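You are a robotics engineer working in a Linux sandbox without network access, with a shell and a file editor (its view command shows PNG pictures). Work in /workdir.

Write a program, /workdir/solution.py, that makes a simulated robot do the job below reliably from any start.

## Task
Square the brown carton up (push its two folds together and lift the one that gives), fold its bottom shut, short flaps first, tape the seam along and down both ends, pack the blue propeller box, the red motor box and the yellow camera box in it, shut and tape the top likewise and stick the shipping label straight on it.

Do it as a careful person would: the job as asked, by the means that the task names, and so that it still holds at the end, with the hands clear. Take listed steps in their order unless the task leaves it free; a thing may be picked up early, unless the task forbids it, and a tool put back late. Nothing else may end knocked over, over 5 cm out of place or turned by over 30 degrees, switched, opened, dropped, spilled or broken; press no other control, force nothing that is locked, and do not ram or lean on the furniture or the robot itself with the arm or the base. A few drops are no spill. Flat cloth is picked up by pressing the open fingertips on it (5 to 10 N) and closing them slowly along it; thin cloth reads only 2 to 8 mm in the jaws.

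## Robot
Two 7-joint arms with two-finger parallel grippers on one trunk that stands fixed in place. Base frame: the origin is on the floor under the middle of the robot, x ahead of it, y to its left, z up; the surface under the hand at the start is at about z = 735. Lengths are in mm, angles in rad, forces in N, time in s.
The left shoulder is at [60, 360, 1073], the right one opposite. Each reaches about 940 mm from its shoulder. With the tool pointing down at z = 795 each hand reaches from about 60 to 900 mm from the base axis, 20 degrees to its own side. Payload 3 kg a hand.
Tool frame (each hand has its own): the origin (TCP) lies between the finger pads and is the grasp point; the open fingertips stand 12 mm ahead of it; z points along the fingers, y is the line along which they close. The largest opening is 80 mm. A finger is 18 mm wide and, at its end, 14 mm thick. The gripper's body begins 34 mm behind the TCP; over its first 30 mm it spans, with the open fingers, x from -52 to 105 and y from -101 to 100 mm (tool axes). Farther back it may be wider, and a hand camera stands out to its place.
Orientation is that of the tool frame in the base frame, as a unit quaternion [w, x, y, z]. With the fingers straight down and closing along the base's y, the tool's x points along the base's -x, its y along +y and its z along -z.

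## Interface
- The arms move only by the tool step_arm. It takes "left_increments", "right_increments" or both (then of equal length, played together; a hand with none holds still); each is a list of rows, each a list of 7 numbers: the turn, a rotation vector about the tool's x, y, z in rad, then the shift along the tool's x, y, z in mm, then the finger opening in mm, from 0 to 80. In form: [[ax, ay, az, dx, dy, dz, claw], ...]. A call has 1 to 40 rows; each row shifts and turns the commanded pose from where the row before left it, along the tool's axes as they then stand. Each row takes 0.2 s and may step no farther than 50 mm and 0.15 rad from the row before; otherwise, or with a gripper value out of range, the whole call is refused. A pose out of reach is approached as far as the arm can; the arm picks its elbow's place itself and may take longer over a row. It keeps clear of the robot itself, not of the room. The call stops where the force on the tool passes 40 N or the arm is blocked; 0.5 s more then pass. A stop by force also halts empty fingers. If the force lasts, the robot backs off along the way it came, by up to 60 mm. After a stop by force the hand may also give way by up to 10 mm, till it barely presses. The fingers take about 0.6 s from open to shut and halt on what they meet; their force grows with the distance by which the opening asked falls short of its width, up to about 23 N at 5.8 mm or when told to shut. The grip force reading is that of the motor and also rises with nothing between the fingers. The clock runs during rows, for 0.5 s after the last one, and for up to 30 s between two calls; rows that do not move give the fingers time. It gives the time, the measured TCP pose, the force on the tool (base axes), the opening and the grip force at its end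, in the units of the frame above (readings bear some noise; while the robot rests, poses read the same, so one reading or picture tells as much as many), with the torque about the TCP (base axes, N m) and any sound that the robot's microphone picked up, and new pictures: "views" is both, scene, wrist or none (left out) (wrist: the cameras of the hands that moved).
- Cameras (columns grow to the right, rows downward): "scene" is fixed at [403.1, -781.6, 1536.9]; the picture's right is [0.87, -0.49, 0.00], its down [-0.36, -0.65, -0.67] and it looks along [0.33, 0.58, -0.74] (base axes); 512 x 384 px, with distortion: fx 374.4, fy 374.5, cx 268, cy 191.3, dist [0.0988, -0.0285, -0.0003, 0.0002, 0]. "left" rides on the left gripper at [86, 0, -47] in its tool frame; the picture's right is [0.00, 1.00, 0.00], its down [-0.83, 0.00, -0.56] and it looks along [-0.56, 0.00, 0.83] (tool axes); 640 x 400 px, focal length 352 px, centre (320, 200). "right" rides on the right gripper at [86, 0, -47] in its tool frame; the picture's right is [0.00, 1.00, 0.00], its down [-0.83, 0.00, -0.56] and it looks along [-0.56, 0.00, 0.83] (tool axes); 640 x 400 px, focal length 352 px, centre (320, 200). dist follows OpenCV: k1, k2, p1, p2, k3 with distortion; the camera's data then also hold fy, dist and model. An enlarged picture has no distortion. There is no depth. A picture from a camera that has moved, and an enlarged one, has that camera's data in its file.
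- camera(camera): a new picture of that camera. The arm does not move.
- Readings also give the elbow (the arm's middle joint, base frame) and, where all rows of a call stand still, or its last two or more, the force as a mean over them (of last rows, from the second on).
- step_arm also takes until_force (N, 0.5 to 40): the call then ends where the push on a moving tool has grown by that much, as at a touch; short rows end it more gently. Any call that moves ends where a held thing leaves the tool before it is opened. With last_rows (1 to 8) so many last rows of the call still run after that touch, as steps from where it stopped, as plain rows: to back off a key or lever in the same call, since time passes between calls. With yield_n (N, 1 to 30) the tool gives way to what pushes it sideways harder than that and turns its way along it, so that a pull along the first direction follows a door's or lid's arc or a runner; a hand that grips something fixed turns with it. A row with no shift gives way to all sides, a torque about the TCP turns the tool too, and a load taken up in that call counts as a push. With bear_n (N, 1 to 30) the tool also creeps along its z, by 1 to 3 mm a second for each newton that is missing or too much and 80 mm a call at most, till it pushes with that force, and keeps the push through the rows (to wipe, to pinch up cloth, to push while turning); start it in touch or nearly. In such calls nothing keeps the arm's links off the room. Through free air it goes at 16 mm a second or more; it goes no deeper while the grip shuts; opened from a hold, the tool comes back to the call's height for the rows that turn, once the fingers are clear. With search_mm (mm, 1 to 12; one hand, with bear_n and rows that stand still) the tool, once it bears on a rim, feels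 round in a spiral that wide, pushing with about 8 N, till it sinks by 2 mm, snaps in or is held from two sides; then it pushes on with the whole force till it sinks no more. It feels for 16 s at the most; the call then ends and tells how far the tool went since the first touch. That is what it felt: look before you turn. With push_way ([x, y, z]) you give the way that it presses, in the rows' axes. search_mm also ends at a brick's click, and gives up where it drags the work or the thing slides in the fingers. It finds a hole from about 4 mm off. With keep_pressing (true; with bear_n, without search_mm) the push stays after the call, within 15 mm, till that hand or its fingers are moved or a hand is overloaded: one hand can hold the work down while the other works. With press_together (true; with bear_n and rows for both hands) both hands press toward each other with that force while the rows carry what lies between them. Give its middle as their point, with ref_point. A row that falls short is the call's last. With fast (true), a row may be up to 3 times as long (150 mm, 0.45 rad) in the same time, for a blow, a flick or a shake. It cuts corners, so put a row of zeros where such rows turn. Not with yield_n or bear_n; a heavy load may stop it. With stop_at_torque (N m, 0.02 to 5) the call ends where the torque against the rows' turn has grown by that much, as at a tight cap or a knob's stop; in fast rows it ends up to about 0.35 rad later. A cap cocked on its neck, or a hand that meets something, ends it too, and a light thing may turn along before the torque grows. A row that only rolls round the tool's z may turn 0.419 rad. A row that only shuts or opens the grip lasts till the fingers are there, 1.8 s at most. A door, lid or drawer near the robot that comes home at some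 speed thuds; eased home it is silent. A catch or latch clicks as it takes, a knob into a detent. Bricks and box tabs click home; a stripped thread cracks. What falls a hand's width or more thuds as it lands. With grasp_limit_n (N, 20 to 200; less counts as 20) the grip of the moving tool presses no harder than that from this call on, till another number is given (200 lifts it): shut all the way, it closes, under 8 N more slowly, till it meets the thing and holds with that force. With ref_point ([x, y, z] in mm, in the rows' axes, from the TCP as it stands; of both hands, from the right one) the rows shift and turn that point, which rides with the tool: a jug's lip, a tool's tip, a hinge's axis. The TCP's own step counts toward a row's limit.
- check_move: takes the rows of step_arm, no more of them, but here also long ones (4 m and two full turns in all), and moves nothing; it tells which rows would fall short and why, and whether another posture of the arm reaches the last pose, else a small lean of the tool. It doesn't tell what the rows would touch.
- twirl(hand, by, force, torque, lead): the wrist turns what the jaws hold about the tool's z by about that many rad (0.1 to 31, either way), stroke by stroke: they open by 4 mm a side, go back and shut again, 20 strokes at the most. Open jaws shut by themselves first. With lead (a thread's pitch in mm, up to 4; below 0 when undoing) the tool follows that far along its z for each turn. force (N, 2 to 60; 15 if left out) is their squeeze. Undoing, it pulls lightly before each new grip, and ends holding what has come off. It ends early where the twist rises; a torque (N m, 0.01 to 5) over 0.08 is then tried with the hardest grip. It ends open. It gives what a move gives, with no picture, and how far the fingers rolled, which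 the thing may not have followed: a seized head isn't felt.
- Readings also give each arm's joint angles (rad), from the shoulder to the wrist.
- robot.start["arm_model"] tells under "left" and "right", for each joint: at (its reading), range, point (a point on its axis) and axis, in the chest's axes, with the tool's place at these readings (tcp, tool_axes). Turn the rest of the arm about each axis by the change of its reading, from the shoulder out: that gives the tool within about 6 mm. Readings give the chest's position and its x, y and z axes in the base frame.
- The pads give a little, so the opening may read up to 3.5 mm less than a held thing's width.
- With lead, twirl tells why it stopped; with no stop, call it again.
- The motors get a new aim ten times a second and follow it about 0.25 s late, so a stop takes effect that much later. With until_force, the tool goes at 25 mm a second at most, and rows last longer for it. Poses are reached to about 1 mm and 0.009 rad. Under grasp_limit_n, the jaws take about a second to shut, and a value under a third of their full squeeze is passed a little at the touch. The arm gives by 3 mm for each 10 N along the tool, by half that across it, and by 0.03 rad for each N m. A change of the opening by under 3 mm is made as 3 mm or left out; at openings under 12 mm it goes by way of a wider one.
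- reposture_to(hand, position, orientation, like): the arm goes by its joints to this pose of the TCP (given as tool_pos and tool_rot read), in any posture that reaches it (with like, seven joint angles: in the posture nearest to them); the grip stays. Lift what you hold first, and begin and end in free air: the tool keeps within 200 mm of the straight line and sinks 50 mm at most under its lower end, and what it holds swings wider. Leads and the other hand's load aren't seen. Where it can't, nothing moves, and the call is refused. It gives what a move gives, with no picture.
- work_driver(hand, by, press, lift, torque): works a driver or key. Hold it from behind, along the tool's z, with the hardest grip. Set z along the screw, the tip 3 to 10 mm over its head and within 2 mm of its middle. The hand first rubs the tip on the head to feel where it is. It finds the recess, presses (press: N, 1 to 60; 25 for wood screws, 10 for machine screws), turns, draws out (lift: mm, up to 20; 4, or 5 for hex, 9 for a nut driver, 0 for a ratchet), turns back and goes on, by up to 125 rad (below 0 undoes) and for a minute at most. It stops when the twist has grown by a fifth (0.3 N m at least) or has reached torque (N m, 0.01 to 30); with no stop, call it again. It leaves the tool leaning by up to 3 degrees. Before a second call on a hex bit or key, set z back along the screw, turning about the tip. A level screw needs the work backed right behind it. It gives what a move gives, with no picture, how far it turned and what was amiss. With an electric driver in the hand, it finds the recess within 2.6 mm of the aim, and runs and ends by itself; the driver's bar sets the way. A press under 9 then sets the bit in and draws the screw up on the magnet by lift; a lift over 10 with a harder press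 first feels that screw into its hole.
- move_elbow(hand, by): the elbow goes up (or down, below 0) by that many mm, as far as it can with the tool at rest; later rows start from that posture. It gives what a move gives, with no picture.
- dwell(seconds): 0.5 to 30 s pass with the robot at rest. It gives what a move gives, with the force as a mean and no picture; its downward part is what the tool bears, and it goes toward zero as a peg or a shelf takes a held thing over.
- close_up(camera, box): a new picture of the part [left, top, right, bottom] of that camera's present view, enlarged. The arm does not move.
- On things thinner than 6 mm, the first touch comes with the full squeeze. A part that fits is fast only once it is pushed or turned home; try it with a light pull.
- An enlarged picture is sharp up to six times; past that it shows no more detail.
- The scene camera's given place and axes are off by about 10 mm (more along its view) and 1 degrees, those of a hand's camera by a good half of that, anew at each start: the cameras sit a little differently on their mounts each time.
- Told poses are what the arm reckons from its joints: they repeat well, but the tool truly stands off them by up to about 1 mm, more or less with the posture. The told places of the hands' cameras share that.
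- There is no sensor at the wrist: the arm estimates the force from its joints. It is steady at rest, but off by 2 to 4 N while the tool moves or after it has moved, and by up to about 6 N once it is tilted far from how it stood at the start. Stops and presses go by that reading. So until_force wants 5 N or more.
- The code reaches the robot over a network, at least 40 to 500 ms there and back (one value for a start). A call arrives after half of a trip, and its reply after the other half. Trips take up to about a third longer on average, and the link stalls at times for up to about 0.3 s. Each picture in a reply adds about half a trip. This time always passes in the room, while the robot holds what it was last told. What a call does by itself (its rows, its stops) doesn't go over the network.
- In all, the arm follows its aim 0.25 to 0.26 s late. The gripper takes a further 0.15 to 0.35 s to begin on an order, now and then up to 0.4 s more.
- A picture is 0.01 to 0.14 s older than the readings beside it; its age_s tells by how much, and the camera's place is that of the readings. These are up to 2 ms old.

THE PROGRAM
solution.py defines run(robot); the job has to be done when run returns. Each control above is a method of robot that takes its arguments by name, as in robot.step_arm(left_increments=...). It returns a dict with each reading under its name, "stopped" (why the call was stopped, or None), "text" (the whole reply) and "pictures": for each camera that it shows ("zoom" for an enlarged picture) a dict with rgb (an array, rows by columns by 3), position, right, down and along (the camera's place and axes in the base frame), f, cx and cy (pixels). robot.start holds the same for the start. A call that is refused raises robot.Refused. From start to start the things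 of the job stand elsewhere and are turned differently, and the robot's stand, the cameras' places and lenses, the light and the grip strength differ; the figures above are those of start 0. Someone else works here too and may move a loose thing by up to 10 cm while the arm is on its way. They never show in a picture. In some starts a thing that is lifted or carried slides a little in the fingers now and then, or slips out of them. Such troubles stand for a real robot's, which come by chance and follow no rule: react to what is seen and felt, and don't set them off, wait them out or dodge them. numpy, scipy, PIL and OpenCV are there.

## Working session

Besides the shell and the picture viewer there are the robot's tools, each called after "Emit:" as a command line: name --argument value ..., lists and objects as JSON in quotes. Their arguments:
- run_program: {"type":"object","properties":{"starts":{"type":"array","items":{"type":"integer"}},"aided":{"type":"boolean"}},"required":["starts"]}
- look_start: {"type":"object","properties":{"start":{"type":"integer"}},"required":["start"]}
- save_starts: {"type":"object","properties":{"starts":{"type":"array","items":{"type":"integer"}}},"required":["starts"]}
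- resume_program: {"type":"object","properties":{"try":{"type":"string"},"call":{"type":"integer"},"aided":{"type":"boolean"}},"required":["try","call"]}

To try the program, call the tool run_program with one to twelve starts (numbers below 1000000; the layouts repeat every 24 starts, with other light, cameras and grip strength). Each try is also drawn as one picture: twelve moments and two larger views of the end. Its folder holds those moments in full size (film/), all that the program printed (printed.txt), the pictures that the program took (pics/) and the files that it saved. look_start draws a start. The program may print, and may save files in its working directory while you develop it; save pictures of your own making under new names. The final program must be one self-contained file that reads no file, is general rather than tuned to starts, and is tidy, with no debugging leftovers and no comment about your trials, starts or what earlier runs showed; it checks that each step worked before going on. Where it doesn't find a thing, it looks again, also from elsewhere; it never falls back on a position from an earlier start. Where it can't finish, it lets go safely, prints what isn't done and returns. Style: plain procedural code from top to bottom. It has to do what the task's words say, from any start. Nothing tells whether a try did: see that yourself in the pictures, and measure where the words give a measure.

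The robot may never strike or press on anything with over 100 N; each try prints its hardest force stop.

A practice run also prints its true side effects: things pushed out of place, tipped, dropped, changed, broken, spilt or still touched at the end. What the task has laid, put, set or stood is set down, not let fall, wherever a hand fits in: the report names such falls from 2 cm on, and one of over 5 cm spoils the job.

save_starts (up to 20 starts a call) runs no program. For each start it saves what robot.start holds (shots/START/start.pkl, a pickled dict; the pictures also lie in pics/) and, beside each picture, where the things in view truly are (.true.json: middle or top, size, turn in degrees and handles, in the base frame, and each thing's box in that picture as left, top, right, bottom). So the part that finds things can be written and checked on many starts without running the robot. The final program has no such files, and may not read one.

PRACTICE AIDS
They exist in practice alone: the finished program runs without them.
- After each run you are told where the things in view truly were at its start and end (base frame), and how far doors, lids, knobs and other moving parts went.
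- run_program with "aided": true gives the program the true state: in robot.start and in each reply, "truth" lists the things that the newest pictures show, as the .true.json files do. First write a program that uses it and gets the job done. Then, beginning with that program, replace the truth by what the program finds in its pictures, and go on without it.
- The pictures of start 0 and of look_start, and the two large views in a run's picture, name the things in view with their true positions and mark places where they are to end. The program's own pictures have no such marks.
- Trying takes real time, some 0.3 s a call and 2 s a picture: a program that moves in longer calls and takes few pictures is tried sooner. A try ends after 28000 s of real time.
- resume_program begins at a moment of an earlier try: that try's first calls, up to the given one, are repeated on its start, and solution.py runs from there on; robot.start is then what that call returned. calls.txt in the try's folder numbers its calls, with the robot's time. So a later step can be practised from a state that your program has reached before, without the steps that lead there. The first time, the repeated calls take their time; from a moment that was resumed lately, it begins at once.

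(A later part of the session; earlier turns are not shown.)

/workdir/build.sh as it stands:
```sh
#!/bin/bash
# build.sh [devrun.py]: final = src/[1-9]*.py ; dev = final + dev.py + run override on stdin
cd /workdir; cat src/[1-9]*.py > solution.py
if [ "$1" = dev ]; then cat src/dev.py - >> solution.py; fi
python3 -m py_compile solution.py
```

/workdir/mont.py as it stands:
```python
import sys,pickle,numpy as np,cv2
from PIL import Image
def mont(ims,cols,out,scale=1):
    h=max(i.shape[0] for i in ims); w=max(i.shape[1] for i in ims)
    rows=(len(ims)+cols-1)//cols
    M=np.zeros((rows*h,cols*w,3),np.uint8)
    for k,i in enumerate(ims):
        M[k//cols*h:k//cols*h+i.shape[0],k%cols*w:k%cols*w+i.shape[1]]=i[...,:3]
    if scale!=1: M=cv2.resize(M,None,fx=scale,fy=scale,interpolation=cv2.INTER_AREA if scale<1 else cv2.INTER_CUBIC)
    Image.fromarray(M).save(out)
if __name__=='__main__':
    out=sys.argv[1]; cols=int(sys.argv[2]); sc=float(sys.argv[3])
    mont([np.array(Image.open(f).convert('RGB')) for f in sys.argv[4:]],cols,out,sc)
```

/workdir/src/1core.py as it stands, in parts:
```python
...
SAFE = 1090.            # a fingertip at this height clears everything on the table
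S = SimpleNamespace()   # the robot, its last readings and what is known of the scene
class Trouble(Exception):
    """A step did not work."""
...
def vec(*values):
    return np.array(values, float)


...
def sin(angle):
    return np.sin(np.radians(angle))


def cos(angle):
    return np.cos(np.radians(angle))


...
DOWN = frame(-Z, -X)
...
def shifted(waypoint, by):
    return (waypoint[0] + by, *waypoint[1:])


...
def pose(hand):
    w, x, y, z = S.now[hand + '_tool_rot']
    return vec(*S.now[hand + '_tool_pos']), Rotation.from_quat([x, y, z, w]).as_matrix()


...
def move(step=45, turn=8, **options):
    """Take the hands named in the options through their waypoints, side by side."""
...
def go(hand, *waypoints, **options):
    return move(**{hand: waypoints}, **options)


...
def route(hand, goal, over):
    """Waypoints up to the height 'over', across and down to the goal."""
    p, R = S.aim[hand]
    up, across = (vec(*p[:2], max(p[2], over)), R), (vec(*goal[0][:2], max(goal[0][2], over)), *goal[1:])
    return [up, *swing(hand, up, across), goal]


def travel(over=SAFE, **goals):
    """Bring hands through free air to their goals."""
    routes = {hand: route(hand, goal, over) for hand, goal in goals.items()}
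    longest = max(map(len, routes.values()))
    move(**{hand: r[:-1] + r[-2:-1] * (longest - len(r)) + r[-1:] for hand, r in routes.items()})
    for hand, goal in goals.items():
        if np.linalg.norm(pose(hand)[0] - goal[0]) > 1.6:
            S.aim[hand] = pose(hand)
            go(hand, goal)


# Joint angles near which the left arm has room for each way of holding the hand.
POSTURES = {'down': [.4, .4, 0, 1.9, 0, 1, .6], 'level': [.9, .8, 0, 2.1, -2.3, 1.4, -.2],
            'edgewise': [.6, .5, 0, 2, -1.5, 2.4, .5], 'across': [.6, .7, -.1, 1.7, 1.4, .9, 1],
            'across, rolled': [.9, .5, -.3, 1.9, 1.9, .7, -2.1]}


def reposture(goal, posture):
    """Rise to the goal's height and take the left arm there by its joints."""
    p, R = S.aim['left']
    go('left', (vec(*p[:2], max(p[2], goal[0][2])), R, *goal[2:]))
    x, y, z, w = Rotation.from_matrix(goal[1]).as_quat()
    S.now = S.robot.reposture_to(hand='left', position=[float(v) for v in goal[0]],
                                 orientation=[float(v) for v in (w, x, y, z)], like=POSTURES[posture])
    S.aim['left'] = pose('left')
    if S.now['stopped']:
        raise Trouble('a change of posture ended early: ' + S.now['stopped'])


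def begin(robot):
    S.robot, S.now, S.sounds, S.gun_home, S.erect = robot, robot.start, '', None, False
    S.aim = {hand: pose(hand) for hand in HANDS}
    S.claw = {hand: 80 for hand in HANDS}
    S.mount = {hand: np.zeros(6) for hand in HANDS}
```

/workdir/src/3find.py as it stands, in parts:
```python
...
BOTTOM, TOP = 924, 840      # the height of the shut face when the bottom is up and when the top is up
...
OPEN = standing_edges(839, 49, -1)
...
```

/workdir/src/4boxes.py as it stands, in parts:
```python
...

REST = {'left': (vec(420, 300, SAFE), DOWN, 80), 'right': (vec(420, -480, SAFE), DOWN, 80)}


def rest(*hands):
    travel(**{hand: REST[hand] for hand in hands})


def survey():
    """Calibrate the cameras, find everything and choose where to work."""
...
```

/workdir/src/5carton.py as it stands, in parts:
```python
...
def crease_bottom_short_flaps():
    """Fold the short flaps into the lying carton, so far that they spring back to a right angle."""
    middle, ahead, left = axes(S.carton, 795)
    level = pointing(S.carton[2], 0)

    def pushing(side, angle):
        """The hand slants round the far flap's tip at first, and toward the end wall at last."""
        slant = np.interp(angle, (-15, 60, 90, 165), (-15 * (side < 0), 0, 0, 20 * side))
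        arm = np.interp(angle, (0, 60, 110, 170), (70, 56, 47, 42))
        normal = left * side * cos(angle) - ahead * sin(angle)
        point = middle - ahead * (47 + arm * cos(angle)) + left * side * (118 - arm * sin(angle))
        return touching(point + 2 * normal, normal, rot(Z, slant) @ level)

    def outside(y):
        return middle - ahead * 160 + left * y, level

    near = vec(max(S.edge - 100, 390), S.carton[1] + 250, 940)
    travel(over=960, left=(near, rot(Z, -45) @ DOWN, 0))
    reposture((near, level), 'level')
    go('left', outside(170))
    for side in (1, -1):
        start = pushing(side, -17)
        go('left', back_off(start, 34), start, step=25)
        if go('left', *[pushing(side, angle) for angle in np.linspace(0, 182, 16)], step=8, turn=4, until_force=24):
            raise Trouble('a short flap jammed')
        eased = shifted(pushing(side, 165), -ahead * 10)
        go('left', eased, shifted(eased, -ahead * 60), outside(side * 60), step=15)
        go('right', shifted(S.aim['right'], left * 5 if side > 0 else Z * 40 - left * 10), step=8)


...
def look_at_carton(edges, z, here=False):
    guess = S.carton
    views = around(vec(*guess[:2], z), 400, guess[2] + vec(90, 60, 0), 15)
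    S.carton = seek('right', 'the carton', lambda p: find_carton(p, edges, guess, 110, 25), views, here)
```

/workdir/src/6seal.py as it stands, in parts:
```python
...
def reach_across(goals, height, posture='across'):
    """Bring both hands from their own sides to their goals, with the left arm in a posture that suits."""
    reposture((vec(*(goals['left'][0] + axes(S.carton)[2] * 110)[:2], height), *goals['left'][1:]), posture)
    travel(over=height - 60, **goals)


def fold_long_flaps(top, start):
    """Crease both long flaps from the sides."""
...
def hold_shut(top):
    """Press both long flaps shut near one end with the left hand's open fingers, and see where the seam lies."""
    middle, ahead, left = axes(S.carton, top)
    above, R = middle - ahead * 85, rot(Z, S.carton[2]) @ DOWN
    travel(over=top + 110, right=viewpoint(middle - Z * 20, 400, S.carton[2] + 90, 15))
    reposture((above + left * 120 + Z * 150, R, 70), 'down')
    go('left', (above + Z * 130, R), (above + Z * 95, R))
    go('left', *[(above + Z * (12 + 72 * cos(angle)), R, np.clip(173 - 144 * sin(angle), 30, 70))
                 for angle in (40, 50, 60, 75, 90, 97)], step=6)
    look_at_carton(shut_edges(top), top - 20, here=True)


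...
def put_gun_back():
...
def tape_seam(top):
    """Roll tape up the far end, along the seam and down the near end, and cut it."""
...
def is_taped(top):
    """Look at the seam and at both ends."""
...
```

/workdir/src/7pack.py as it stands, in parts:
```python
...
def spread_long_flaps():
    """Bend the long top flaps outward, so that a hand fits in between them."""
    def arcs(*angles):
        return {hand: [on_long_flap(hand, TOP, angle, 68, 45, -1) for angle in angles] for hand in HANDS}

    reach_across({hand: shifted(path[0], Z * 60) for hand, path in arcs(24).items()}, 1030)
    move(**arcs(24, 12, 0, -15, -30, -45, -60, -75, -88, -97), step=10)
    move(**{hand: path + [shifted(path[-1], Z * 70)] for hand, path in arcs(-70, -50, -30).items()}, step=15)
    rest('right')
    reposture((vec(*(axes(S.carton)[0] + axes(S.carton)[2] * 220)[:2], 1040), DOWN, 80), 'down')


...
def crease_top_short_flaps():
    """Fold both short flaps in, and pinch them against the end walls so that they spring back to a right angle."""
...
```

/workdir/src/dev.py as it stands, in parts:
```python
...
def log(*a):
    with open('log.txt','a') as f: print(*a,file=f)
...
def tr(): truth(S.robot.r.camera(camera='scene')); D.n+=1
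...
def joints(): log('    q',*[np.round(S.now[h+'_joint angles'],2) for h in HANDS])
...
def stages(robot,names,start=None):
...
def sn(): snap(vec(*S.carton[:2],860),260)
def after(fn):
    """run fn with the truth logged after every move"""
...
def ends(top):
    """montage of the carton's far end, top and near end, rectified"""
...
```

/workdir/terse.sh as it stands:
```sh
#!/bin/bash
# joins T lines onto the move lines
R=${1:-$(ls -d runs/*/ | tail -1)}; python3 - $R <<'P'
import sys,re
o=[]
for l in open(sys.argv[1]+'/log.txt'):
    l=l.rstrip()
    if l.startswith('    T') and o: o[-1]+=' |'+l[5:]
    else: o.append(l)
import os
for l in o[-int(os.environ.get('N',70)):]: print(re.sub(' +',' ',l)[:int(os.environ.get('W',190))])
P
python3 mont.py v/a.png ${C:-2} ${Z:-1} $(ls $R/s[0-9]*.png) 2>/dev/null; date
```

Emit:
resume_program --try "068_start19" --call 192 --aided true

```text
start 19: the program ran to its end; ended at 672 s after 79 calls; force stops 0; side effects: none; picture: runs/071_start19/film.png
truly, at the start (base frame, mm): brown carton middle [684.0, -137.0, 737.0], turned -121.0 degrees; blue propeller box middle [490.0, 69.0, 750.0], turned 89.0 degrees; brown carton inside top [646.0, -114.0, 823.0], turned -121.0 degrees; red motor box middle [598.0, 295.0, 752.0], turned -165.0 degrees; yellow camera box middle [572.0, 103.0, 752.0], turned -160.0 degrees; shipping label middle [752.0, 120.0, 810.0], turned -97.0 degrees; brown carton back bottom flap middle [515.0, -233.0, 747.0], turned to 0.0 degrees (shut 90.0, open 0.0); brown carton right bottom flap middle [500.0, -265.0, 740.0], turned to -0.0 degrees (shut 90.0, open 0.0); brown carton back wall middle [596.0, -282.0, 747.0], turned to 178.0 degrees (shut 90.0, open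 0.0); label feeder middle [778.0, 117.0, 772.0], turned -97.0 degrees; brown carton right wall middle [577.0, -312.0, 740.0], turned to 2.0 degrees (shut 90.0, open 0.0); brown carton front bottom flap middle [604.0, -88.0, 737.0], turned to 0.0 degrees (shut 90.0, open 0.0); brown carton left bottom flap middle [625.0, -60.0, 744.0], turned to 0.0 degrees (shut 90.0, open 0.0); brown carton left wall middle [702.0, -107.0, 744.0], turned to 2.0 degrees (shut 90.0, open 0.0); brown carton back top flap middle [676.0, -331.0, 747.0], turned to 0.0 degrees (shut 90.0, open 0.0); brown carton right top flap middle [654.0, -359.0, 740.0], turned to -0.0 degrees (shut 90.0, open 0.0)
truly, at the end (base frame, mm): brown carton middle [590.0, -210.0, 787.0], turned 156.0 degrees; blue propeller box middle [622.0, -131.0, 754.0], turned -114.0 degrees; red motor box middle [638.0, -93.0, 786.0], turned -114.0 degrees; yellow camera box middle [607.0, -162.0, 786.0], turned 66.0 degrees; shipping label middle [752.0, 120.0, 810.0], turned -97.0 degrees; brown carton right top flap middle [510.0, -80.0, 877.0], turned to -0.0 degrees (shut 90.0, open 0.0); brown carton back top flap middle [667.0, -19.0, 866.0], turned to -48.8 degrees (shut 90.0, open 0.0); brown carton back wall middle [654.0, -48.0, 787.0], turned to 92.3 degrees (shut 90.0, open 0.0); brown carton left top flap middle [733.0, -178.0, 877.0], turned to 0.0 degrees (shut 90.0, open 0.0); brown carton right wall middle [511.0, -80.0, 787.0], turned to 87.7 degrees (shut 90.0, open 0.0); brown carton front top flap middle [577.0, -239.0, 866.0], turned to -48.8 degrees (shut 90.0, open 0.0); brown carton right bottom flap middle [551.0, -96.0, 740.0], turned to 89.8 degrees (shut 90.0, open 0.0); brown carton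 back bottom flap middle [637.0, -88.0, 737.0], turned to 90.0 degrees (shut 90.0, open 0.0); brown carton left wall middle [734.0, -178.0, 787.0], turned to 87.7 degrees (shut 90.0, open 0.0); brown carton front bottom flap middle [607.0, -170.0, 737.0], turned to 90.0 degrees (shut 90.0, open 0.0); brown carton left bottom flap middle [693.0, -162.0, 740.0], turned to 89.8 degrees (shut 90.0, open 0.0)
truly, parts that move: brown carton back bottom flap turns from 90 (shut) to 0 (open) degrees: 0 at the start, 0 to 90.2 on the way, 90 at the end; brown carton right bottom flap turns from 90 (shut) to 0 (open) degrees: -0 at the start, -0 to 89.9 on the way, 89.8 at the end; brown carton back wall turns from 90 (shut) to 0 (open) degrees: 178 at the start, 92.3 to 178 on the way, 92.3 at the end; brown carton right wall turns from 90 (shut) to 0 (open) degrees: 2 at the start, 2 to 87.7 on the way, 87.7 at the end; brown carton front bottom flap turns from 90 (shut) to 0 (open) degrees: 0 at the start, 0 to 90.1 on the way, 90 at the end; brown carton left bottom flap turns from 90 (shut) to 0 (open) degrees: 0 at the start, 0 to 89.9 on the way, 89.8 at the end; brown carton left wall turns from 90 (shut) to 0 (open) degrees: 2 at the start, 2 to 87.7 on the way, 87.7 at the end; brown carton back top flap turns from 90 (shut) to 0 (open) degrees: 0 at the start, -96.3 to 0 on the way, -48.8 at the end
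```

```bash
cd /workdir && N=110 W=150 C=3 ./terse.sh
```

```text
#193 r(634,-209,955) e(0,0,0) F(1,-1,2) g50
#194 r(633,-209,904) e(0,0,1) F(1,0,1) g50
#195 r(633,-209,904) e(0,0,1) F(1,-1,1) g3
#196 r(587,-209,904) e(0,0,0) F(1,-1,3) g3
#197 r(587,-209,904) e(1,0,0) F(1,-1,3) g40
#198 r(587,-209,961) e(0,0,1) F(2,0,-1) g40 | (590,-209,787,156,90) bbF=90 fbF=90 lbF=90 lW=88 rbF=90
#200 l(533,18,1031) e(1,0,1) F(0,2,1) g0
#201 l(692,28,1030) e(160,9,0) F(2,1,1) g0
#202 l(648,-73,967) e(0,0,0) F(2,1,2) g0 r(596,-187,967) e(0,0,1) F(0,-2,1) g0
#203 l(689,20,847) e(0,0,2) F(0,0,6) g0 r(556,-279,847) e(0,0,1) F(1,1,4) g0
#204 l(670,-20,980) e(0,0,0) F(3,2,2) g0 r(574,-239,980) e(0,0,0) F(1,-1,0) g0
#205 r(418,-480,1089) e(-2,0,-1) F(1,1,2) g80
#206 r(420,-480,1090) e(0,0,0) F(0,1,2) g80
#207 l(670,-20,1040) e(0,0,0) F(2,1,2) g80
#208 l(712,71,1040) e(41,92,0) F(0,0,1) g80
 q [ 0.46 0.55 -0.05 1.37 0.03 1.22 0.4 ] [ 0.55 -0.76 -0.75 2.52 -0.51 1.26 0.13] | (590,-210,787,156,90) btF=-49 ftF=-49
 snap s01 | |
 carton est [ 622. -130. -24.] q0.79 true front ([590.0, -210.0, 787.0], 156.0) back [654.0, -48.0, 787.0]
== slide call 211 t=509
#212 l(572,403,893) e(-3,0,1) F(1,0,1) g60
#213 l(576,403,892) e(1,0,0) F(2,0,1) g60
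#215 l(575,403,808) e(1,0,1) F(2,0,2) g60
#216 l(575,404,762) e(1,0,0) F(2,0,1) g60
#217 l(575,404,762) e(1,0,0) F(2,0,1) g39
#218 l(575,403,792) e(1,0,0) F(1,0,0) g39
#219 r(548,-298,1102) e(1,0,0) F(1,-2,0) g80
#221 r(420,-480,1090) e(0,0,0) F(2,1,1) g80
#222 l(624,-120,964) e(-1,0,-1) F(1,1,0) g39
#223 l(625,-120,965) e(0,0,0) F(1,1,0) g39
#224 l(627,-120,766) e(1,0,2) F(0,1,4) g39
#225 l(626,-120,764) e(1,0,0) F(1,1,2) g54
#226 l(626,-121,794) e(1,0,-1) F(1,1,1) g54
#227 l(625,-120,853) e(0,1,-1) F(2,1,1) g54
#228 l(625,-120,984) e(-1,1,-1) F(1,1,1) g54
#229 l(592,-55,995) e(-1,1,0) F(1,1,2) g80
 blue propeller box {'centre': [622.0, -131.0, 754.0], 'yaw': -114.0, 'tilt': 0}
 snap s02 | |
 carton est [ 621. -130.5 -24.4] q5184.00 true front ([590.0, -210.0, 787.0], 156.0) back [654.0, -48.0, 787.0]
== blue call 232 t=565
#233 l(576,289,897) e(-1,1,0) F(1,1,2) g65
#235 l(576,290,811) e(0,0,-1) F(1,0,0) g65
#236 l(576,290,766) e(0,0,-1) F(2,0,1) g65
#237 l(576,290,766) e(0,0,-1) F(1,0,1) g45
#238 l(576,289,797) e(0,0,0) F(1,0,-1) g45
#239 r(545,-297,1102) e(0,1,0) F(1,0,1) g80
#241 r(420,-481,1090) e(0,-1,0) F(2,-2,2) g80
#242 l(628,-114,965) e(0,0,0) F(0,1,-1) g45
#243 l(629,-114,800) e(1,0,0) F(1,1,4) g45
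#244 l(629,-114,800) e(1,0,0) F(1,1,2) g59
#245 l(629,-114,828) e(1,0,-2) F(0,2,1) g59
#246 l(629,-113,888) e(1,1,-2) F(1,0,0) g59
#247 l(628,-113,983) e(0,1,-2) F(2,1,1) g59
#248 l(593,-55,993) e(0,1,-2) F(1,0,0) g80
#249 l(592,-56,995) e(0,0,0) F(1,0,0) g80
 red motor box {'centre': [638.0, -93.0, 786.0], 'yaw': -114.0, 'tilt': 0}
#251 l(718,267,898) e(-1,-1,1) F(0,0,2) g65
#252 l(718,268,896) e(0,0,-1) F(0,0,1) g65
#254 l(720,267,812) e(0,0,0) F(1,0,0) g65
#255 l(721,267,766) e(0,1,-1) F(1,0,0) g65
#256 l(721,267,766) e(0,1,-1) F(0,0,0) g46
#257 l(721,267,796) e(0,1,-1) F(0,1,0) g46
#258 r(545,-298,1102) e(0,0,0) F(0,-1,0) g80
#260 r(419,-480,1090) e(-1,0,0) F(2,1,2) g80
#261 l(612,-154,965) e(2,0,0) F(1,0,0) g45
#262 l(610,-153,965) e(0,1,0) F(1,1,0) g45
#263 l(610,-153,802) e(0,1,2) F(0,2,6) g45
#264 l(611,-153,802) e(1,1,2) F(1,1,2) g59
#265 l(610,-153,829) e(0,1,0) F(1,2,1) g59
#266 l(610,-152,889) e(0,2,0) F(1,2,1) g59
#267 l(610,-152,984) e(0,2,-1) F(1,2,1) g59
#268 l(593,-55,995) e(1,1,0) F(2,0,1) g80
 yellow camera box {'centre': [607.0, -162.0, 786.0], 'yaw': 66.0, 'tilt': 0}
 snap s03 | |
 carton est [ 620.8 -130.5 -24.3] q3546.00 true front ([590.0, -210.0, 787.0], 156.0) back [654.0, -48.0, 787.0]
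== others call 271 t=670
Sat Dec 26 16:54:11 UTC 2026
```

```bash
cd /workdir
./build.sh dev <<'E'
def shorts(): look_at_carton(OPEN,TOP); after(crease_top_short_flaps); joints(); sn()
def longs(): fold_long_flaps(TOP,-49); tr(); hold_shut(TOP); sn()
def run(robot): stages(robot,['shorts','longs'],'/workdir/runs/071_start19/mark_others.pkl')
E
```

```text
(no output)
```

Emit:
resume_program --try "071_start19" --call 271 --aided true

```text
start 19: the program ran to its end; ended at 742 s after 29 calls; force stops 0; side effects: order carton back top is still touched; order carton front top is still touched; picture: runs/072_start19/film.png
truly, at the start (base frame, mm): brown carton middle [684.0, -137.0, 737.0], turned -121.0 degrees; blue propeller box middle [490.0, 69.0, 750.0], turned 89.0 degrees; brown carton inside top [646.0, -114.0, 823.0], turned -121.0 degrees; red motor box middle [598.0, 295.0, 752.0], turned -165.0 degrees; yellow camera box middle [572.0, 103.0, 752.0], turned -160.0 degrees; shipping label middle [752.0, 120.0, 810.0], turned -97.0 degrees; brown carton back bottom flap middle [515.0, -233.0, 747.0], turned to 0.0 degrees (shut 90.0, open 0.0); brown carton right bottom flap middle [500.0, -265.0, 740.0], turned to -0.0 degrees (shut 90.0, open 0.0); brown carton back wall middle [596.0, -282.0, 747.0], turned to 178.0 degrees (shut 90.0, open 0.0); label feeder middle [778.0, 117.0, 772.0], turned -97.0 degrees; brown carton right wall middle [577.0, -312.0, 740.0], turned to 2.0 degrees (shut 90.0, open 0.0); brown carton front bottom flap middle [604.0, -88.0, 737.0], turned to 0.0 degrees (shut 90.0, open 0.0); brown carton left bottom flap middle [625.0, -60.0, 744.0], turned to 0.0 degrees (shut 90.0, open 0.0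); brown carton left wall middle [702.0, -107.0, 744.0], turned to 2.0 degrees (shut 90.0, open 0.0); brown carton back top flap middle [676.0, -331.0, 747.0], turned to 0.0 degrees (shut 90.0, open 0.0); brown carton right top flap middle [654.0, -359.0, 740.0], turned to -0.0 degrees (shut 90.0, open 0.0)
truly, at the end (base frame, mm): brown carton middle [587.0, -197.0, 787.0], turned 152.0 degrees; shipping label middle [752.0, 120.0, 810.0], turned -97.0 degrees; brown carton right top flap middle [556.0, -81.0, 833.0], turned to 90.8 degrees (shut 90.0, open 0.0); brown carton right wall middle [517.0, -62.0, 787.0], turned to 87.7 degrees (shut 90.0, open 0.0); brown carton front top flap middle [607.0, -159.0, 838.0], turned to 90.3 degrees (shut 90.0, open 0.0); brown carton back top flap middle [642.0, -79.0, 838.0], turned to 90.3 degrees (shut 90.0, open 0.0); brown carton right bottom flap middle [556.0, -81.0, 740.0], turned to 89.7 degrees (shut 90.0, open 0.0); brown carton back wall middle [662.0, -40.0, 787.0], turned to 92.3 degrees (shut 90.0, open 0.0); brown carton front bottom flap middle [607.0, -159.0, 737.0], turned to 90.0 degrees (shut 90.0, open 0.0); brown carton left top flap middle [694.0, -157.0, 834.0], turned to 90.1 degrees (shut 90.0, open 0.0); brown carton left bottom flap middle [694.0, -157.0, 740.0], turned to 89.7 degrees (shut 90.0, open 0.0); brown carton left wall middle [733.0, -175.0, 787.0], turned to 87.7 degrees (shut 90.0, open 0.0); label feeder middle [778.0, 117.0, 772.0], turned -97.0 degrees; red tape gun middle [671.0, -485.0, 764.0], turned 7.0 degrees; leaflet middle [967.0, -162.0, 868.0], turned -91.0 degrees
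truly, parts that move: brown carton back bottom flap turns from 90 (shut) to 0 (open) degrees: 0 at the start, 0 to 90.2 on the way, 90 at the end; brown carton right bottom flap turns from 90 (shut) to 0 (open) degrees: -0 at the start, -0 to 89.9 on the way, 89.7 at the end; brown carton back wall turns from 90 (shut) to 0 (open) degrees: 178 at the start, 92.3 to 178 on the way, 92.3 at the end; brown carton right wall turns from 90 (shut) to 0 (open) degrees: 2 at the start, 2 to 87.7 on the way, 87.7 at the end; brown carton front bottom flap turns from 90 (shut) to 0 (open) degrees: 0 at the start, 0 to 90.1 on the way, 90 at the end; brown carton left bottom flap turns from 90 (shut) to 0 (open) degrees: 0 at the start, 0 to 89.9 on the way, 89.7 at the end; brown carton left wall turns from 90 (shut) to 0 (open) degrees: 2 at the start, 2 to 87.7 on the way, 87.7 at the end; brown carton back top flap turns from 90 (shut) to 0 (open) degrees: 0 at the start, -96.3 to 90.3 on the way, 90.3 at the end
```

```bash
cd /workdir && N=110 W=190 C=3 ./terse.sh
```

```text
#272 r(545,-298,1102) e(0,0,-1) F(1,-1,0) g80
#274 l(444,-49,957) e(1,1,0) F(1,0,1) g79 r(798,-212,958) e(0,-1,1) F(3,2,3) g80 j1!0.01 | (590,-210,787,156,90) bbF=90 btF=-49 fbF=90 ftF=-49 lbF=90 lW=88 rbF=90
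#276 l(443,-49,910) e(0,1,0) F(0,1,1) g79 r(798,-211,910) e(0,0,1) F(0,0,2) g80 j1!0.02 |
#278 l(508,-78,815) e(2,1,2) F(1,0,4) g80 r(735,-182,815) e(0,0,2) F(1,0,7) g80 j1!0.15 | ltF=132 rtF=134
#280 l(516,-81,813) e(1,2,0) F(3,0,0) g15 r(727,-179,812) e(0,-1,-1) F(-1,0,2) g15 | (588,-209,787,156,90) ltF=162 rtF=162
#282 l(484,-67,957) e(0,2,0) F(1,-1,0) g70 r(757,-192,957) e(-1,0,0) F(0,0,1) g70 j1!0.14 | ftF=-48 ltF=93 rtF=93
 q [ 0.32 0.37 0.54 1.93 -0.38 0.99 -0.94] [ 2.73 -1.05 -2. 1.27 -1. 1.5 -0.47]
 snap s01 | |
 carton est [ 620.6 -130.2 -24.3] q0.86 true front ([588.0, -209.0, 787.0], 156.0) back [654.0, -49.0, 787.0]
== shorts call 285 t=697
#286 l(484,-66,1030) e(0,2,0) F(1,0,1) g0
#287 l(744,141,1030) e(260,210,0) F(2,2,1) g0
#288 l(698,42,884) e(0,0,-1) F(1,2,0) g0 r(543,-302,885) e(0,0,0) F(0,-2,1) g0
#289 l(682,7,861) e(0,0,0) F(2,2,1) g0 r(559,-268,861) e(0,-1,0) F(1,-2,1) g0
#290 l(638,-92,860) e(0,-1,2) F(1,4,7) g0 r(603,-170,860) e(0,-1,2) F(2,-3,6) g0
#291 l(671,-17,924) e(0,1,-1) F(2,2,1) g0 r(570,-243,926) e(0,-1,0) F(1,-1,-1) g0 | (588,-210,787,156,90) btF=36 ftF=35
#293 r(545,-299,1082) e(0,-1,0) F(1,-1,0) g80
#294 l(672,-18,990) e(0,1,0) F(2,2,0) g70
#295 l(593,14,990) e(-79,32,0) F(1,1,1) g70
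#296 l(544,-96,935) e(0,-1,0) F(1,1,0) g70
#297 l(545,-95,852) e(2,1,9) F(-2,8,21) g31
 snap s02 | (587,-197,787,152,90) btF=90 ftF=90 ltF=90 rtF=91 |
 carton est [ 624. -120.5 -28. ] q0.74 true front ([587.0, -197.0, 787.0], 152.0) back [662.0, -40.0, 787.0]
== longs call 300 t=739
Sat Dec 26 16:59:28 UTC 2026
```

```bash
cd /workdir && grep -h -o "[lr]([0-9,-]*) e([0-9,-]*) F([0-9,-]*) g[0-9]*[^jlr]* j[0-9]![0-9.-]*" runs/04[4-9]*/log.txt runs/05*/log.txt runs/06*/log.txt | awk '{print substr($1,1,1), substr($NF,1,2)}' | sort | uniq -c; grep -H "j1!" runs/0[3-6]*/log.txt | cut -c1-120 | head -12; grep -h "^ *q " runs/06*/log.txt; head -5 runs/072_start19/calls.txt | cut -c1-300
```

```text
      1 l j2
     15 l j4
      5 l j5
      2 l j7
     14 r j4
    q [-0.29  0.78  0.92  2.   -0.88  0.11 -3.15] [-0.96 -0.71  0.78  3.03  1.57  2.   -0.61]
    q [ 0.26  0.76  0.77  1.54 -0.58  1.08  1.58] [-0.02  1.16 -0.13  0.39  1.36  1.97  1.28]
    q [-2.03  0.58  2.44  2.56 -0.31  0.84 -0.91] [ 0.2   1.06 -0.24  0.42  0.32  1.8  -2.26]
    q [-0.94  1.73  1.46  2.18 -2.85  0.17 -2.96] [ 0.05  0.72 -0.33  1.55  1.32  2.11 -0.29]
    q [ 0.44  0.38  0.12  2.16  2.06  0.77 -2.14] [ 0.3   0.78 -0.48  1.53  1.12  1.92 -2.13]
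    q [-0.71 -0.11  0.69  2.58  0.39  0.23 -3.54] [ 0.38 -0.66 -0.62  2.53 -0.39  1.2   0.01]
    q [-0.42 -0.06  0.24  2.42  0.66  0.74  1.41] [ 0.43 -0.68 -0.65  2.53 -0.43  1.22  0.04]
1 2.7 s step_arm
2 3.1 s camera
3 3.7 s camera
4 7.6 s step_arm
5 8.0 s camera
```

```bash
cd /workdir && python3 - <<'E'
def sub(f,a,b,n=1):
    s=open(f).read(); assert s.count(a)==n,(f,a,s.count(a)); open(f,'w').write(s.replace(a,b))
sub('src/6seal.py','''    go('left', (above + Z * 130, R), (above + Z * 95, R))
    go('left', *[(above + Z * (12 + 72 * cos(angle)), R, np.clip(173 - 144 * sin(angle), 30, 70))
                 for angle in (40, 50, 60, 75, 90, 97)], step=6)
''','''    go('left', (above + Z * 130, R), (above + Z * 95, R))
    go('left', (above + Z * 68, R), (above + Z * 58, R, 55), (above + Z * 48, R, 36), step=6)
    go('left', (above + Z * 3, R), step=6)
''')
s=open('src/1core.py').read()
i=s.index('def travel'); j=s.index('def begin')
s=s[:i]+'''# Joint angles near which the left arm has room for each way of holding the hand.
POSTURES = {'down': [.4, .4, 0, 1.9, 0, 1, .6], 'level': [.9, .8, 0, 2.1, -2.3, 1.4, -.2],
            'edgewise': [.6, .5, 0, 2, -1.5, 2.4, .5], 'across': [.6, .7, -.1, 1.7, 1.4, .9, 1],
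            'across, rolled': [.9, .5, -.3, 1.9, 1.9, .7, -2.1]}
REST = {'left': (vec(420, 300, SAFE), DOWN, 80), 'right': (vec(420, -480, SAFE), DOWN, 80)}


def reposture(goal, like, hand='left'):
    """Rise to the goal's height and take an arm there by its joints."""
    p, R = S.aim[hand]
    go(hand, (vec(*p[:2], max(p[2], goal[0][2])), R, *goal[2:]))
    x, y, z, w = Rotation.from_matrix(goal[1]).as_quat()
    S.now = S.robot.reposture_to(hand=hand, position=[float(v) for v in goal[0]],
                                 orientation=[float(v) for v in (w, x, y, z)], like=[float(v) for v in like])
    S.aim[hand] = pose(hand)
    if S.now['stopped']:
        raise Trouble('a change of posture ended early: ' + S.now['stopped'])


def unwound(hand):
    """The joint angles that undo a shoulder which has turned the long way round, or None if it has not."""
    q = S.now[hand + '_joint angles']
    if q[1] < 0 and abs(q[0]) > 1.7:
        return [q[0] - np.pi * np.sign(q[0]), -q[1], q[2] - np.pi * np.sign(q[2]), *q[3:]]


def travel(over=SAFE, **goals):
    """Bring hands through free air to their goals."""
    routes = {hand: route(hand, goal, over) for hand, goal in goals.items()}
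    longest = max(map(len, routes.values()))
    try:
        move(**{hand: r[:-1] + r[-2:-1] * (longest - len(r)) + r[-1:] for hand, r in routes.items()})
    except OutOfReach:
        if not any(map(unwound, goals)):
            raise
    for hand, goal in goals.items():
        like = unwound(hand)
        if like:
            go(hand, *route(hand, REST[hand][:2], SAFE))
            reposture(shifted(routes[hand][-2], Z * 45), like, hand)
        if np.linalg.norm(pose(hand)[0] - goal[0]) > 1.6:
            S.aim[hand] = pose(hand)
            go(hand, goal)


def rest(*hands):
    travel(**{hand: REST[hand] for hand in hands})


'''+s[j:]
open('src/1core.py','w').write(s)
sub('src/4boxes.py','''REST = {'left': (vec(420, 300, SAFE), DOWN, 80), 'right': (vec(420, -480, SAFE), DOWN, 80)}


def rest(*hands):
    travel(**{hand: REST[hand] for hand in hands})


''','')
sub('src/5carton.py',"reposture((near, level), 'level')","reposture((near, level), POSTURES['level'])")
sub('src/6seal.py',"*goals['left'][1:]), posture)","*goals['left'][1:]), POSTURES[posture])")
sub('src/6seal.py',"R, 70), 'down')","R, 70), POSTURES['down'])")
sub('src/7pack.py',"DOWN, 80), 'down')","DOWN, 80), POSTURES['down'])")
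E
./build.sh dev <<'E'
def shorts(): look_at_carton(OPEN,TOP); crease_top_short_flaps(); joints()
def longs(): fold_long_flaps(TOP,-49); tr(); hold_shut(TOP)
def tape(): after(lambda:tape_seam(TOP)); put_gun_back(); log(is_taped(TOP),S.qq); ends(TOP)
def run(robot): stages(robot,['shorts','longs','tape'],'/workdir/runs/071_start19/mark_others.pkl')
E
```

```text
(no output)
```

Emit:
resume_program --try "071_start19" --call 271 --aided true

```text
start 19: the program ran to its end; ended at 683 s after 5 calls; force stops 0; side effects: none; picture: runs/073_start19/film.png
truly, at the start (base frame, mm): brown carton middle [684.0, -137.0, 737.0], turned -121.0 degrees; blue propeller box middle [490.0, 69.0, 750.0], turned 89.0 degrees; brown carton inside top [646.0, -114.0, 823.0], turned -121.0 degrees; red motor box middle [598.0, 295.0, 752.0], turned -165.0 degrees; yellow camera box middle [572.0, 103.0, 752.0], turned -160.0 degrees; shipping label middle [752.0, 120.0, 810.0], turned -97.0 degrees; brown carton back bottom flap middle [515.0, -233.0, 747.0], turned to 0.0 degrees (shut 90.0, open 0.0); brown carton right bottom flap middle [500.0, -265.0, 740.0], turned to -0.0 degrees (shut 90.0, open 0.0); brown carton back wall middle [596.0, -282.0, 747.0], turned to 178.0 degrees (shut 90.0, open 0.0); label feeder middle [778.0, 117.0, 772.0], turned -97.0 degrees; brown carton right wall middle [577.0, -312.0, 740.0], turned to 2.0 degrees (shut 90.0, open 0.0); brown carton front bottom flap middle [604.0, -88.0, 737.0], turned to 0.0 degrees (shut 90.0, open 0.0); brown carton left bottom flap middle [625.0, -60.0, 744.0], turned to 0.0 degrees (shut 90.0, open 0.0); brown carton left wall middle [702.0, -107.0, 744.0], turned to 2.0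 degrees (shut 90.0, open 0.0); brown carton back top flap middle [676.0, -331.0, 747.0], turned to 0.0 degrees (shut 90.0, open 0.0); brown carton right top flap middle [654.0, -359.0, 740.0], turned to -0.0 degrees (shut 90.0, open 0.0)
truly, at the end (base frame, mm): brown carton middle [590.0, -210.0, 787.0], turned 156.0 degrees; blue propeller box middle [622.0, -131.0, 754.0], turned -114.0 degrees; brown carton inside top [625.0, -130.0, 743.0], turned 156.0 degrees; red motor box middle [638.0, -93.0, 786.0], turned -114.0 degrees; yellow camera box middle [608.0, -162.0, 786.0], turned 67.0 degrees; shipping label middle [752.0, 120.0, 810.0], turned -97.0 degrees; brown carton right top flap middle [510.0, -80.0, 877.0], turned to -0.0 degrees (shut 90.0, open 0.0); brown carton left top flap middle [733.0, -178.0, 877.0], turned to 0.0 degrees (shut 90.0, open 0.0); brown carton right wall middle [511.0, -80.0, 787.0], turned to 87.7 degrees (shut 90.0, open 0.0); brown carton back top flap middle [667.0, -19.0, 866.0], turned to -48.8 degrees (shut 90.0, open 0.0); brown carton right bottom flap middle [551.0, -96.0, 740.0], turned to 89.8 degrees (shut 90.0, open 0.0); brown carton left wall middle [734.0, -178.0, 787.0], turned to 87.7 degrees (shut 90.0, open 0.0); brown carton front top flap middle [577.0, -239.0, 866.0], turned to -48.8 degrees (shut 90.0, open 0.0); leaflet middle [967.0, -162.0, 868.0], turned -91.0 degrees; brown carton back wall middle [654.0, -48.0, 787.0], turned to 92.3 degrees (shut 90.0, open 0.0); brown carton back bottom flap middle [637.0, -88.0, 737.0], turned to 90.0 degrees (shut 90.0, open 0.0)
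truly, parts that move: brown carton back bottom flap turns from 90 (shut) to 0 (open) degrees: 0 at the start, 0 to 90 on the way, 90 at the end; brown carton right bottom flap turns from 90 (shut) to 0 (open) degrees: -0 at the start, -0 to 89.8 on the way, 89.8 at the end; brown carton back wall turns from 90 (shut) to 0 (open) degrees: 178 at the start, 92.3 to 178 on the way, 92.3 at the end; brown carton right wall turns from 90 (shut) to 0 (open) degrees: 2 at the start, 2 to 87.7 on the way, 87.7 at the end; brown carton front bottom flap turns from 90 (shut) to 0 (open) degrees: 0 at the start, 0 to 90 on the way, 90 at the end; brown carton left bottom flap turns from 90 (shut) to 0 (open) degrees: 0 at the start, 0 to 89.8 on the way, 89.8 at the end; brown carton left wall turns from 90 (shut) to 0 (open) degrees: 2 at the start, 2 to 87.7 on the way, 87.7 at the end; brown carton back top flap turns from 90 (shut) to 0 (open) degrees: 0 at the start, -48.8 to 0 on the way, -48.8 at the end
```

```bash
cd /workdir && N=110 W=170 C=1 ./terse.sh
```

```text
#272 r(546,-298,1102) e(1,0,0) F(1,-1,0) g80
#274 l(443,-49,957) e(0,1,0) F(1,0,0) g79 r(799,-211,957) e(1,-1,0) F(4,2,2) g80 j1!0.00
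#275 r(799,-212,1024) e(379,268,-66) F(1,0,3) g80 j1!0.00
FAIL OutOfReach('a pose is out of reach') [('shorts', 1391), ('crease_top_short_flaps', 1265), ('travel', 227), ('go', 152), ('move', 147)]
 q [ 0.29 0.25 0.58 2.1 -0.33 0.93 -0.93] [ 2.86 -1.31 -1.56 0.83 -1.47 1.87 -0.6 ]
 snap s01 | (590,-210,787,156,90) bbF=90 btF=-49 fbF=90 ftF=-49 lW=88 rbF=90
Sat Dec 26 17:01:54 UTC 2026
```

```bash
cd /workdir && python3 - <<'E'
def sub(f,a,b,n=1):
    s=open(f).read(); assert s.count(a)==n,(f,a,s.count(a)); open(f,'w').write(s.replace(a,b))
sub('src/1core.py',"go(hand, *route(hand, REST[hand][:2], SAFE))","go(hand, *route(hand, REST[hand][:2], over))")
sub('src/1core.py',"'right': (vec(420, -480, SAFE), DOWN, 80)","'right': (vec(520, -520, SAFE), DOWN, 80)")
E
./build.sh dev <<'E'
def shorts(): look_at_carton(OPEN,TOP); crease_top_short_flaps(); joints()
def longs(): fold_long_flaps(TOP,-49); tr(); hold_shut(TOP)
def tape(): after(lambda:tape_seam(TOP)); put_gun_back(); log(is_taped(TOP),S.qq); ends(TOP)
def run(robot): stages(robot,['shorts','longs','tape'],'/workdir/runs/071_start19/mark_others.pkl')
E
```

```text
(no output)
```

Emit:
resume_program --try "071_start19" --call 271 --aided true

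```text
start 19: the program ran to its end; ended at 822 s after 65 calls; force stops 0; side effects: order gun is still touched; picture: runs/074_start19/film.png
truly, at the start (base frame, mm): brown carton middle [684.0, -137.0, 737.0], turned -121.0 degrees; blue propeller box middle [490.0, 69.0, 750.0], turned 89.0 degrees; brown carton inside top [646.0, -114.0, 823.0], turned -121.0 degrees; red motor box middle [598.0, 295.0, 752.0], turned -165.0 degrees; yellow camera box middle [572.0, 103.0, 752.0], turned -160.0 degrees; shipping label middle [752.0, 120.0, 810.0], turned -97.0 degrees; brown carton back bottom flap middle [515.0, -233.0, 747.0], turned to 0.0 degrees (shut 90.0, open 0.0); brown carton right bottom flap middle [500.0, -265.0, 740.0], turned to -0.0 degrees (shut 90.0, open 0.0); brown carton back wall middle [596.0, -282.0, 747.0], turned to 178.0 degrees (shut 90.0, open 0.0); label feeder middle [778.0, 117.0, 772.0], turned -97.0 degrees; brown carton right wall middle [577.0, -312.0, 740.0], turned to 2.0 degrees (shut 90.0, open 0.0); brown carton front bottom flap middle [604.0, -88.0, 737.0], turned to 0.0 degrees (shut 90.0, open 0.0); brown carton left bottom flap middle [625.0, -60.0, 744.0], turned to 0.0 degrees (shut 90.0, open 0.0); brown carton left wall middle [702.0, -107.0, 744.0], turned to 2.0 degrees (shut 90.0, open 0.0); brown carton back top flap middle [676.0, -331.0, 747.0], turned to 0.0 degrees (shut 90.0, open 0.0); brown carton right top flap middle [654.0, -359.0, 740.0], turned to -0.0 degrees (shut 90.0, open 0.0)
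truly, at the end (base frame, mm): brown carton middle [586.0, -206.0, 787.0], turned 155.0 degrees; blue propeller box middle [621.0, -129.0, 753.0], turned -115.0 degrees; red motor box middle [638.0, -92.0, 786.0], turned -115.0 degrees; yellow camera box middle [606.0, -160.0, 786.0], turned 65.0 degrees; shipping label middle [752.0, 120.0, 810.0], turned -97.0 degrees; red tape gun middle [460.0, -54.0, 979.0], turned -26.0 degrees; label feeder middle [778.0, 117.0, 772.0], turned -97.0 degrees; brown carton back wall middle [654.0, -47.0, 787.0], turned to 92.3 degrees (shut 90.0, open 0.0); brown carton back top flap middle [636.0, -86.0, 838.0], turned to 90.3 degrees (shut 90.0, open 0.0); brown carton right top flap middle [550.0, -92.0, 834.0], turned to 90.1 degrees (shut 90.0, open 0.0); brown carton right wall middle [510.0, -75.0, 787.0], turned to 87.7 degrees (shut 90.0, open 0.0); brown carton back bottom flap middle [636.0, -86.0, 737.0], turned to 90.0 degrees (shut 90.0, open 0.0); brown carton right bottom flap middle [550.0, -92.0, 740.0], turned to 89.7 degrees (shut 90.0, open 0.0); brown carton front top flap middle [605.0, -167.0, 838.0], turned to 90.3 degrees (shut 90.0, open 0.0); brown carton left top flap middle [691.0, -161.0, 834.0], turned to 90.2 degrees (shut 90.0, open 0.0); brown carton left bottom flap middle [691.0, -161.0, 740.0], turned to 89.7 degrees (shut 90.0, open 0.0)
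truly, parts that move: brown carton back bottom flap turns from 90 (shut) to 0 (open) degrees: 0 at the start, 0 to 90 on the way, 90 at the end; brown carton right bottom flap turns from 90 (shut) to 0 (open) degrees: -0 at the start, -0 to 89.8 on the way, 89.7 at the end; brown carton back wall turns from 90 (shut) to 0 (open) degrees: 178 at the start, 92.3 to 178 on the way, 92.3 at the end; brown carton right wall turns from 90 (shut) to 0 (open) degrees: 2 at the start, 2 to 87.7 on the way, 87.7 at the end; brown carton front bottom flap turns from 90 (shut) to 0 (open) degrees: 0 at the start, 0 to 90 on the way, 90 at the end; brown carton left bottom flap turns from 90 (shut) to 0 (open) degrees: 0 at the start, 0 to 89.8 on the way, 89.7 at the end; brown carton left wall turns from 90 (shut) to 0 (open) degrees: 2 at the start, 2 to 87.7 on the way, 87.7 at the end; brown carton back top flap turns from 90 (shut) to 0 (open) degrees: 0 at the start, -48.8 to 90.3 on the way, 90.3 at the end
```

```bash
cd /workdir && N=110 W=170 C=1 ./terse.sh
```

```text
#272 r(545,-298,1102) e(0,0,0) F(1,-1,0) g80
#274 l(444,-48,957) e(0,1,0) F(1,0,1) g79 r(799,-211,957) e(1,0,0) F(4,2,3) g80 j1!0.01
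#275 r(520,-520,1090) e(0,0,0) F(2,1,2) g80
#276 r(520,-520,1090) e(0,0,0) F(2,1,2) g80
#277 r(798,-211,1005) e(278,309,-85) F(3,0,1) g80
#278 r(798,-210,957) e(0,1,0) F(0,1,3) g80
#279 l(443,-48,909) e(0,1,0) F(0,0,1) g79 r(798,-210,909) e(0,1,0) F(0,1,4) g80
#280 l(508,-77,815) e(2,1,2) F(1,-1,4) g80 r(734,-181,816) e(-1,1,3) F(1,0,8) g80
#281 l(515,-81,813) e(0,1,0) F(2,1,1) g16 r(725,-178,813) e(-2,1,0) F(1,0,4) g16
#282 l(485,-66,958) e(1,2,0) F(1,0,0) g70 r(756,-192,958) e(-1,0,1) F(0,0,2) g70
 q [ 0.31 0.36 0.55 1.93 -0.38 0.98 -0.94] [-0.39 1. 1.07 1.27 -0.93 1.46 -0.49] | (587,-209,787,155,90) bbF=90 btF=-49 ftF=-48 lbF=90 ltF=92 lW=88 rbF=90 rtF=93
 carton est [ 620.9 -130.1 -24.4] q0.84 true front ([587.0, -209.0, 787.0], 155.0) back [653.0, -49.0, 787.0]
== shorts call 283 t=705
#284 l(485,-67,1030) e(0,1,0) F(2,0,1) g0
#285 l(744,142,1030) e(260,210,0) F(2,2,2) g0
#286 l(698,41,885) e(0,0,0) F(2,2,1) g0 r(542,-301,886) e(-1,0,1) F(1,-1,1) g0
#287 l(682,6,861) e(-1,0,0) F(2,2,2) g0 r(558,-266,863) e(-1,1,1) F(1,-3,-1) g0
#288 l(638,-92,861) e(-1,-1,3) F(2,3,6) g0 r(602,-169,861) e(-1,0,3) F(0,-1,6) g0
#289 l(672,-18,926) e(0,0,0) F(2,1,1) g0 r(569,-242,927) e(-1,0,1) F(0,-1,-1) g0 | btF=35 fbF=90 ftF=33
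#291 r(545,-299,1083) e(0,-1,1) F(0,-1,1) g80
#292 l(672,-18,990) e(0,0,0) F(2,3,2) g70
#293 l(593,15,990) e(-79,33,0) F(1,1,0) g70
#294 l(544,-96,935) e(0,-1,0) F(1,0,2) g70
#295 l(544,-97,890) e(0,-2,2) F(1,-2,6) g36
#296 l(545,-96,852) e(1,-1,9) F(-2,4,18) g35 | (586,-206,787,155,90) btF=90 ftF=90 lbF=90 ltF=90 rtF=90
 carton est [ 618.8 -127.7 -25.3] q0.78 true front ([586.0, -206.0, 787.0], 155.0) back [654.0, -46.0, 787.0]
== longs call 298 t=748
#299 r(503,-486,1000) e(-2,0,1) F(2,1,2) g80 |
#301 r(505,-485,999) e(1,0,0) F(1,0,2) g80 |
#304 r(633,-507,914) e(1,1,0) F(1,-2,3) g60 |
#307 r(508,-486,999) e(2,0,0) F(1,-1,4) g80 | lW=88
#309 r(506,-485,999) e(0,0,0) F(2,-1,3) g80 |
#312 r(632,-507,809) e(0,0,0) F(1,0,3) g60 |
#314 r(633,-507,764) e(0,0,0) F(0,-1,3) g60 |
#316 r(632,-507,764) e(0,0,0) F(0,0,4) g22 M-0.01 gf20 |
#318 r(632,-507,803) e(0,0,-1) F(2,0,-4) g22 M0.22 gf20 | gun(-39,19,13) t-18
#320 r(764,-197,972) e(0,0,1) F(0,-2,-4) g22 M-0.06 gf21 | lW=88 gun(-39,17,13) t18
#322 r(749,-190,972) e(-1,-1,1) F(1,-3,-5) g22 M0.26 gf20 | gun(-38,18,14)
#324 r(733,-184,972) e(0,-2,0) F(4,-4,-4) g23 M-0.61 gf20 heard: rip | gun(-38,20,14)
#326 r(729,-181,1021) e(1,-2,2) F(5,-2,-3) g24 M-0.64 gf20 heard: snap, rip, rip | gun(-38,21,14)
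#328 r(727,-180,1038) e(0,-1,7) F(2,-2,10) g22 M0.13 gf20 heard: rip | gun(-40,17,13)
#330 r(687,-161,1038) e(0,-1,7) F(4,-3,12) g22 M-0.15 gf20 heard: rip | gun(-40,18,14)
#332 l(641,113,894) e(-1,0,1) F(0,0,0) g36 |
#334 r(420,-36,992) e(20,-12,15) F(2,-2,2) g22 M-0.35 gf20 j5!-0.01 heard: rip, rip, rip, rip, rip
#335 r(420,-36,992) e(20,-12,15) F(2,-2,2) g22 M-0.33 gf20 j5!-0.01
FAIL OutOfReach('a pose is out of reach') [('tape', 1393), ('after', 1377), ('<lambda>', 1393), ('tape_seam', 1069), ('go', 152), ('g', 1375), ('move', 147)]
 q [ 0.16 0.48 0.26 1.9 -0.17 0.78 0.09] [-0.01 -0.24 0.73 2.77 2.87 0.86 -0.61]
 snap s01 | gun(-40,18,13) t11
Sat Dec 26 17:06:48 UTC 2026
```

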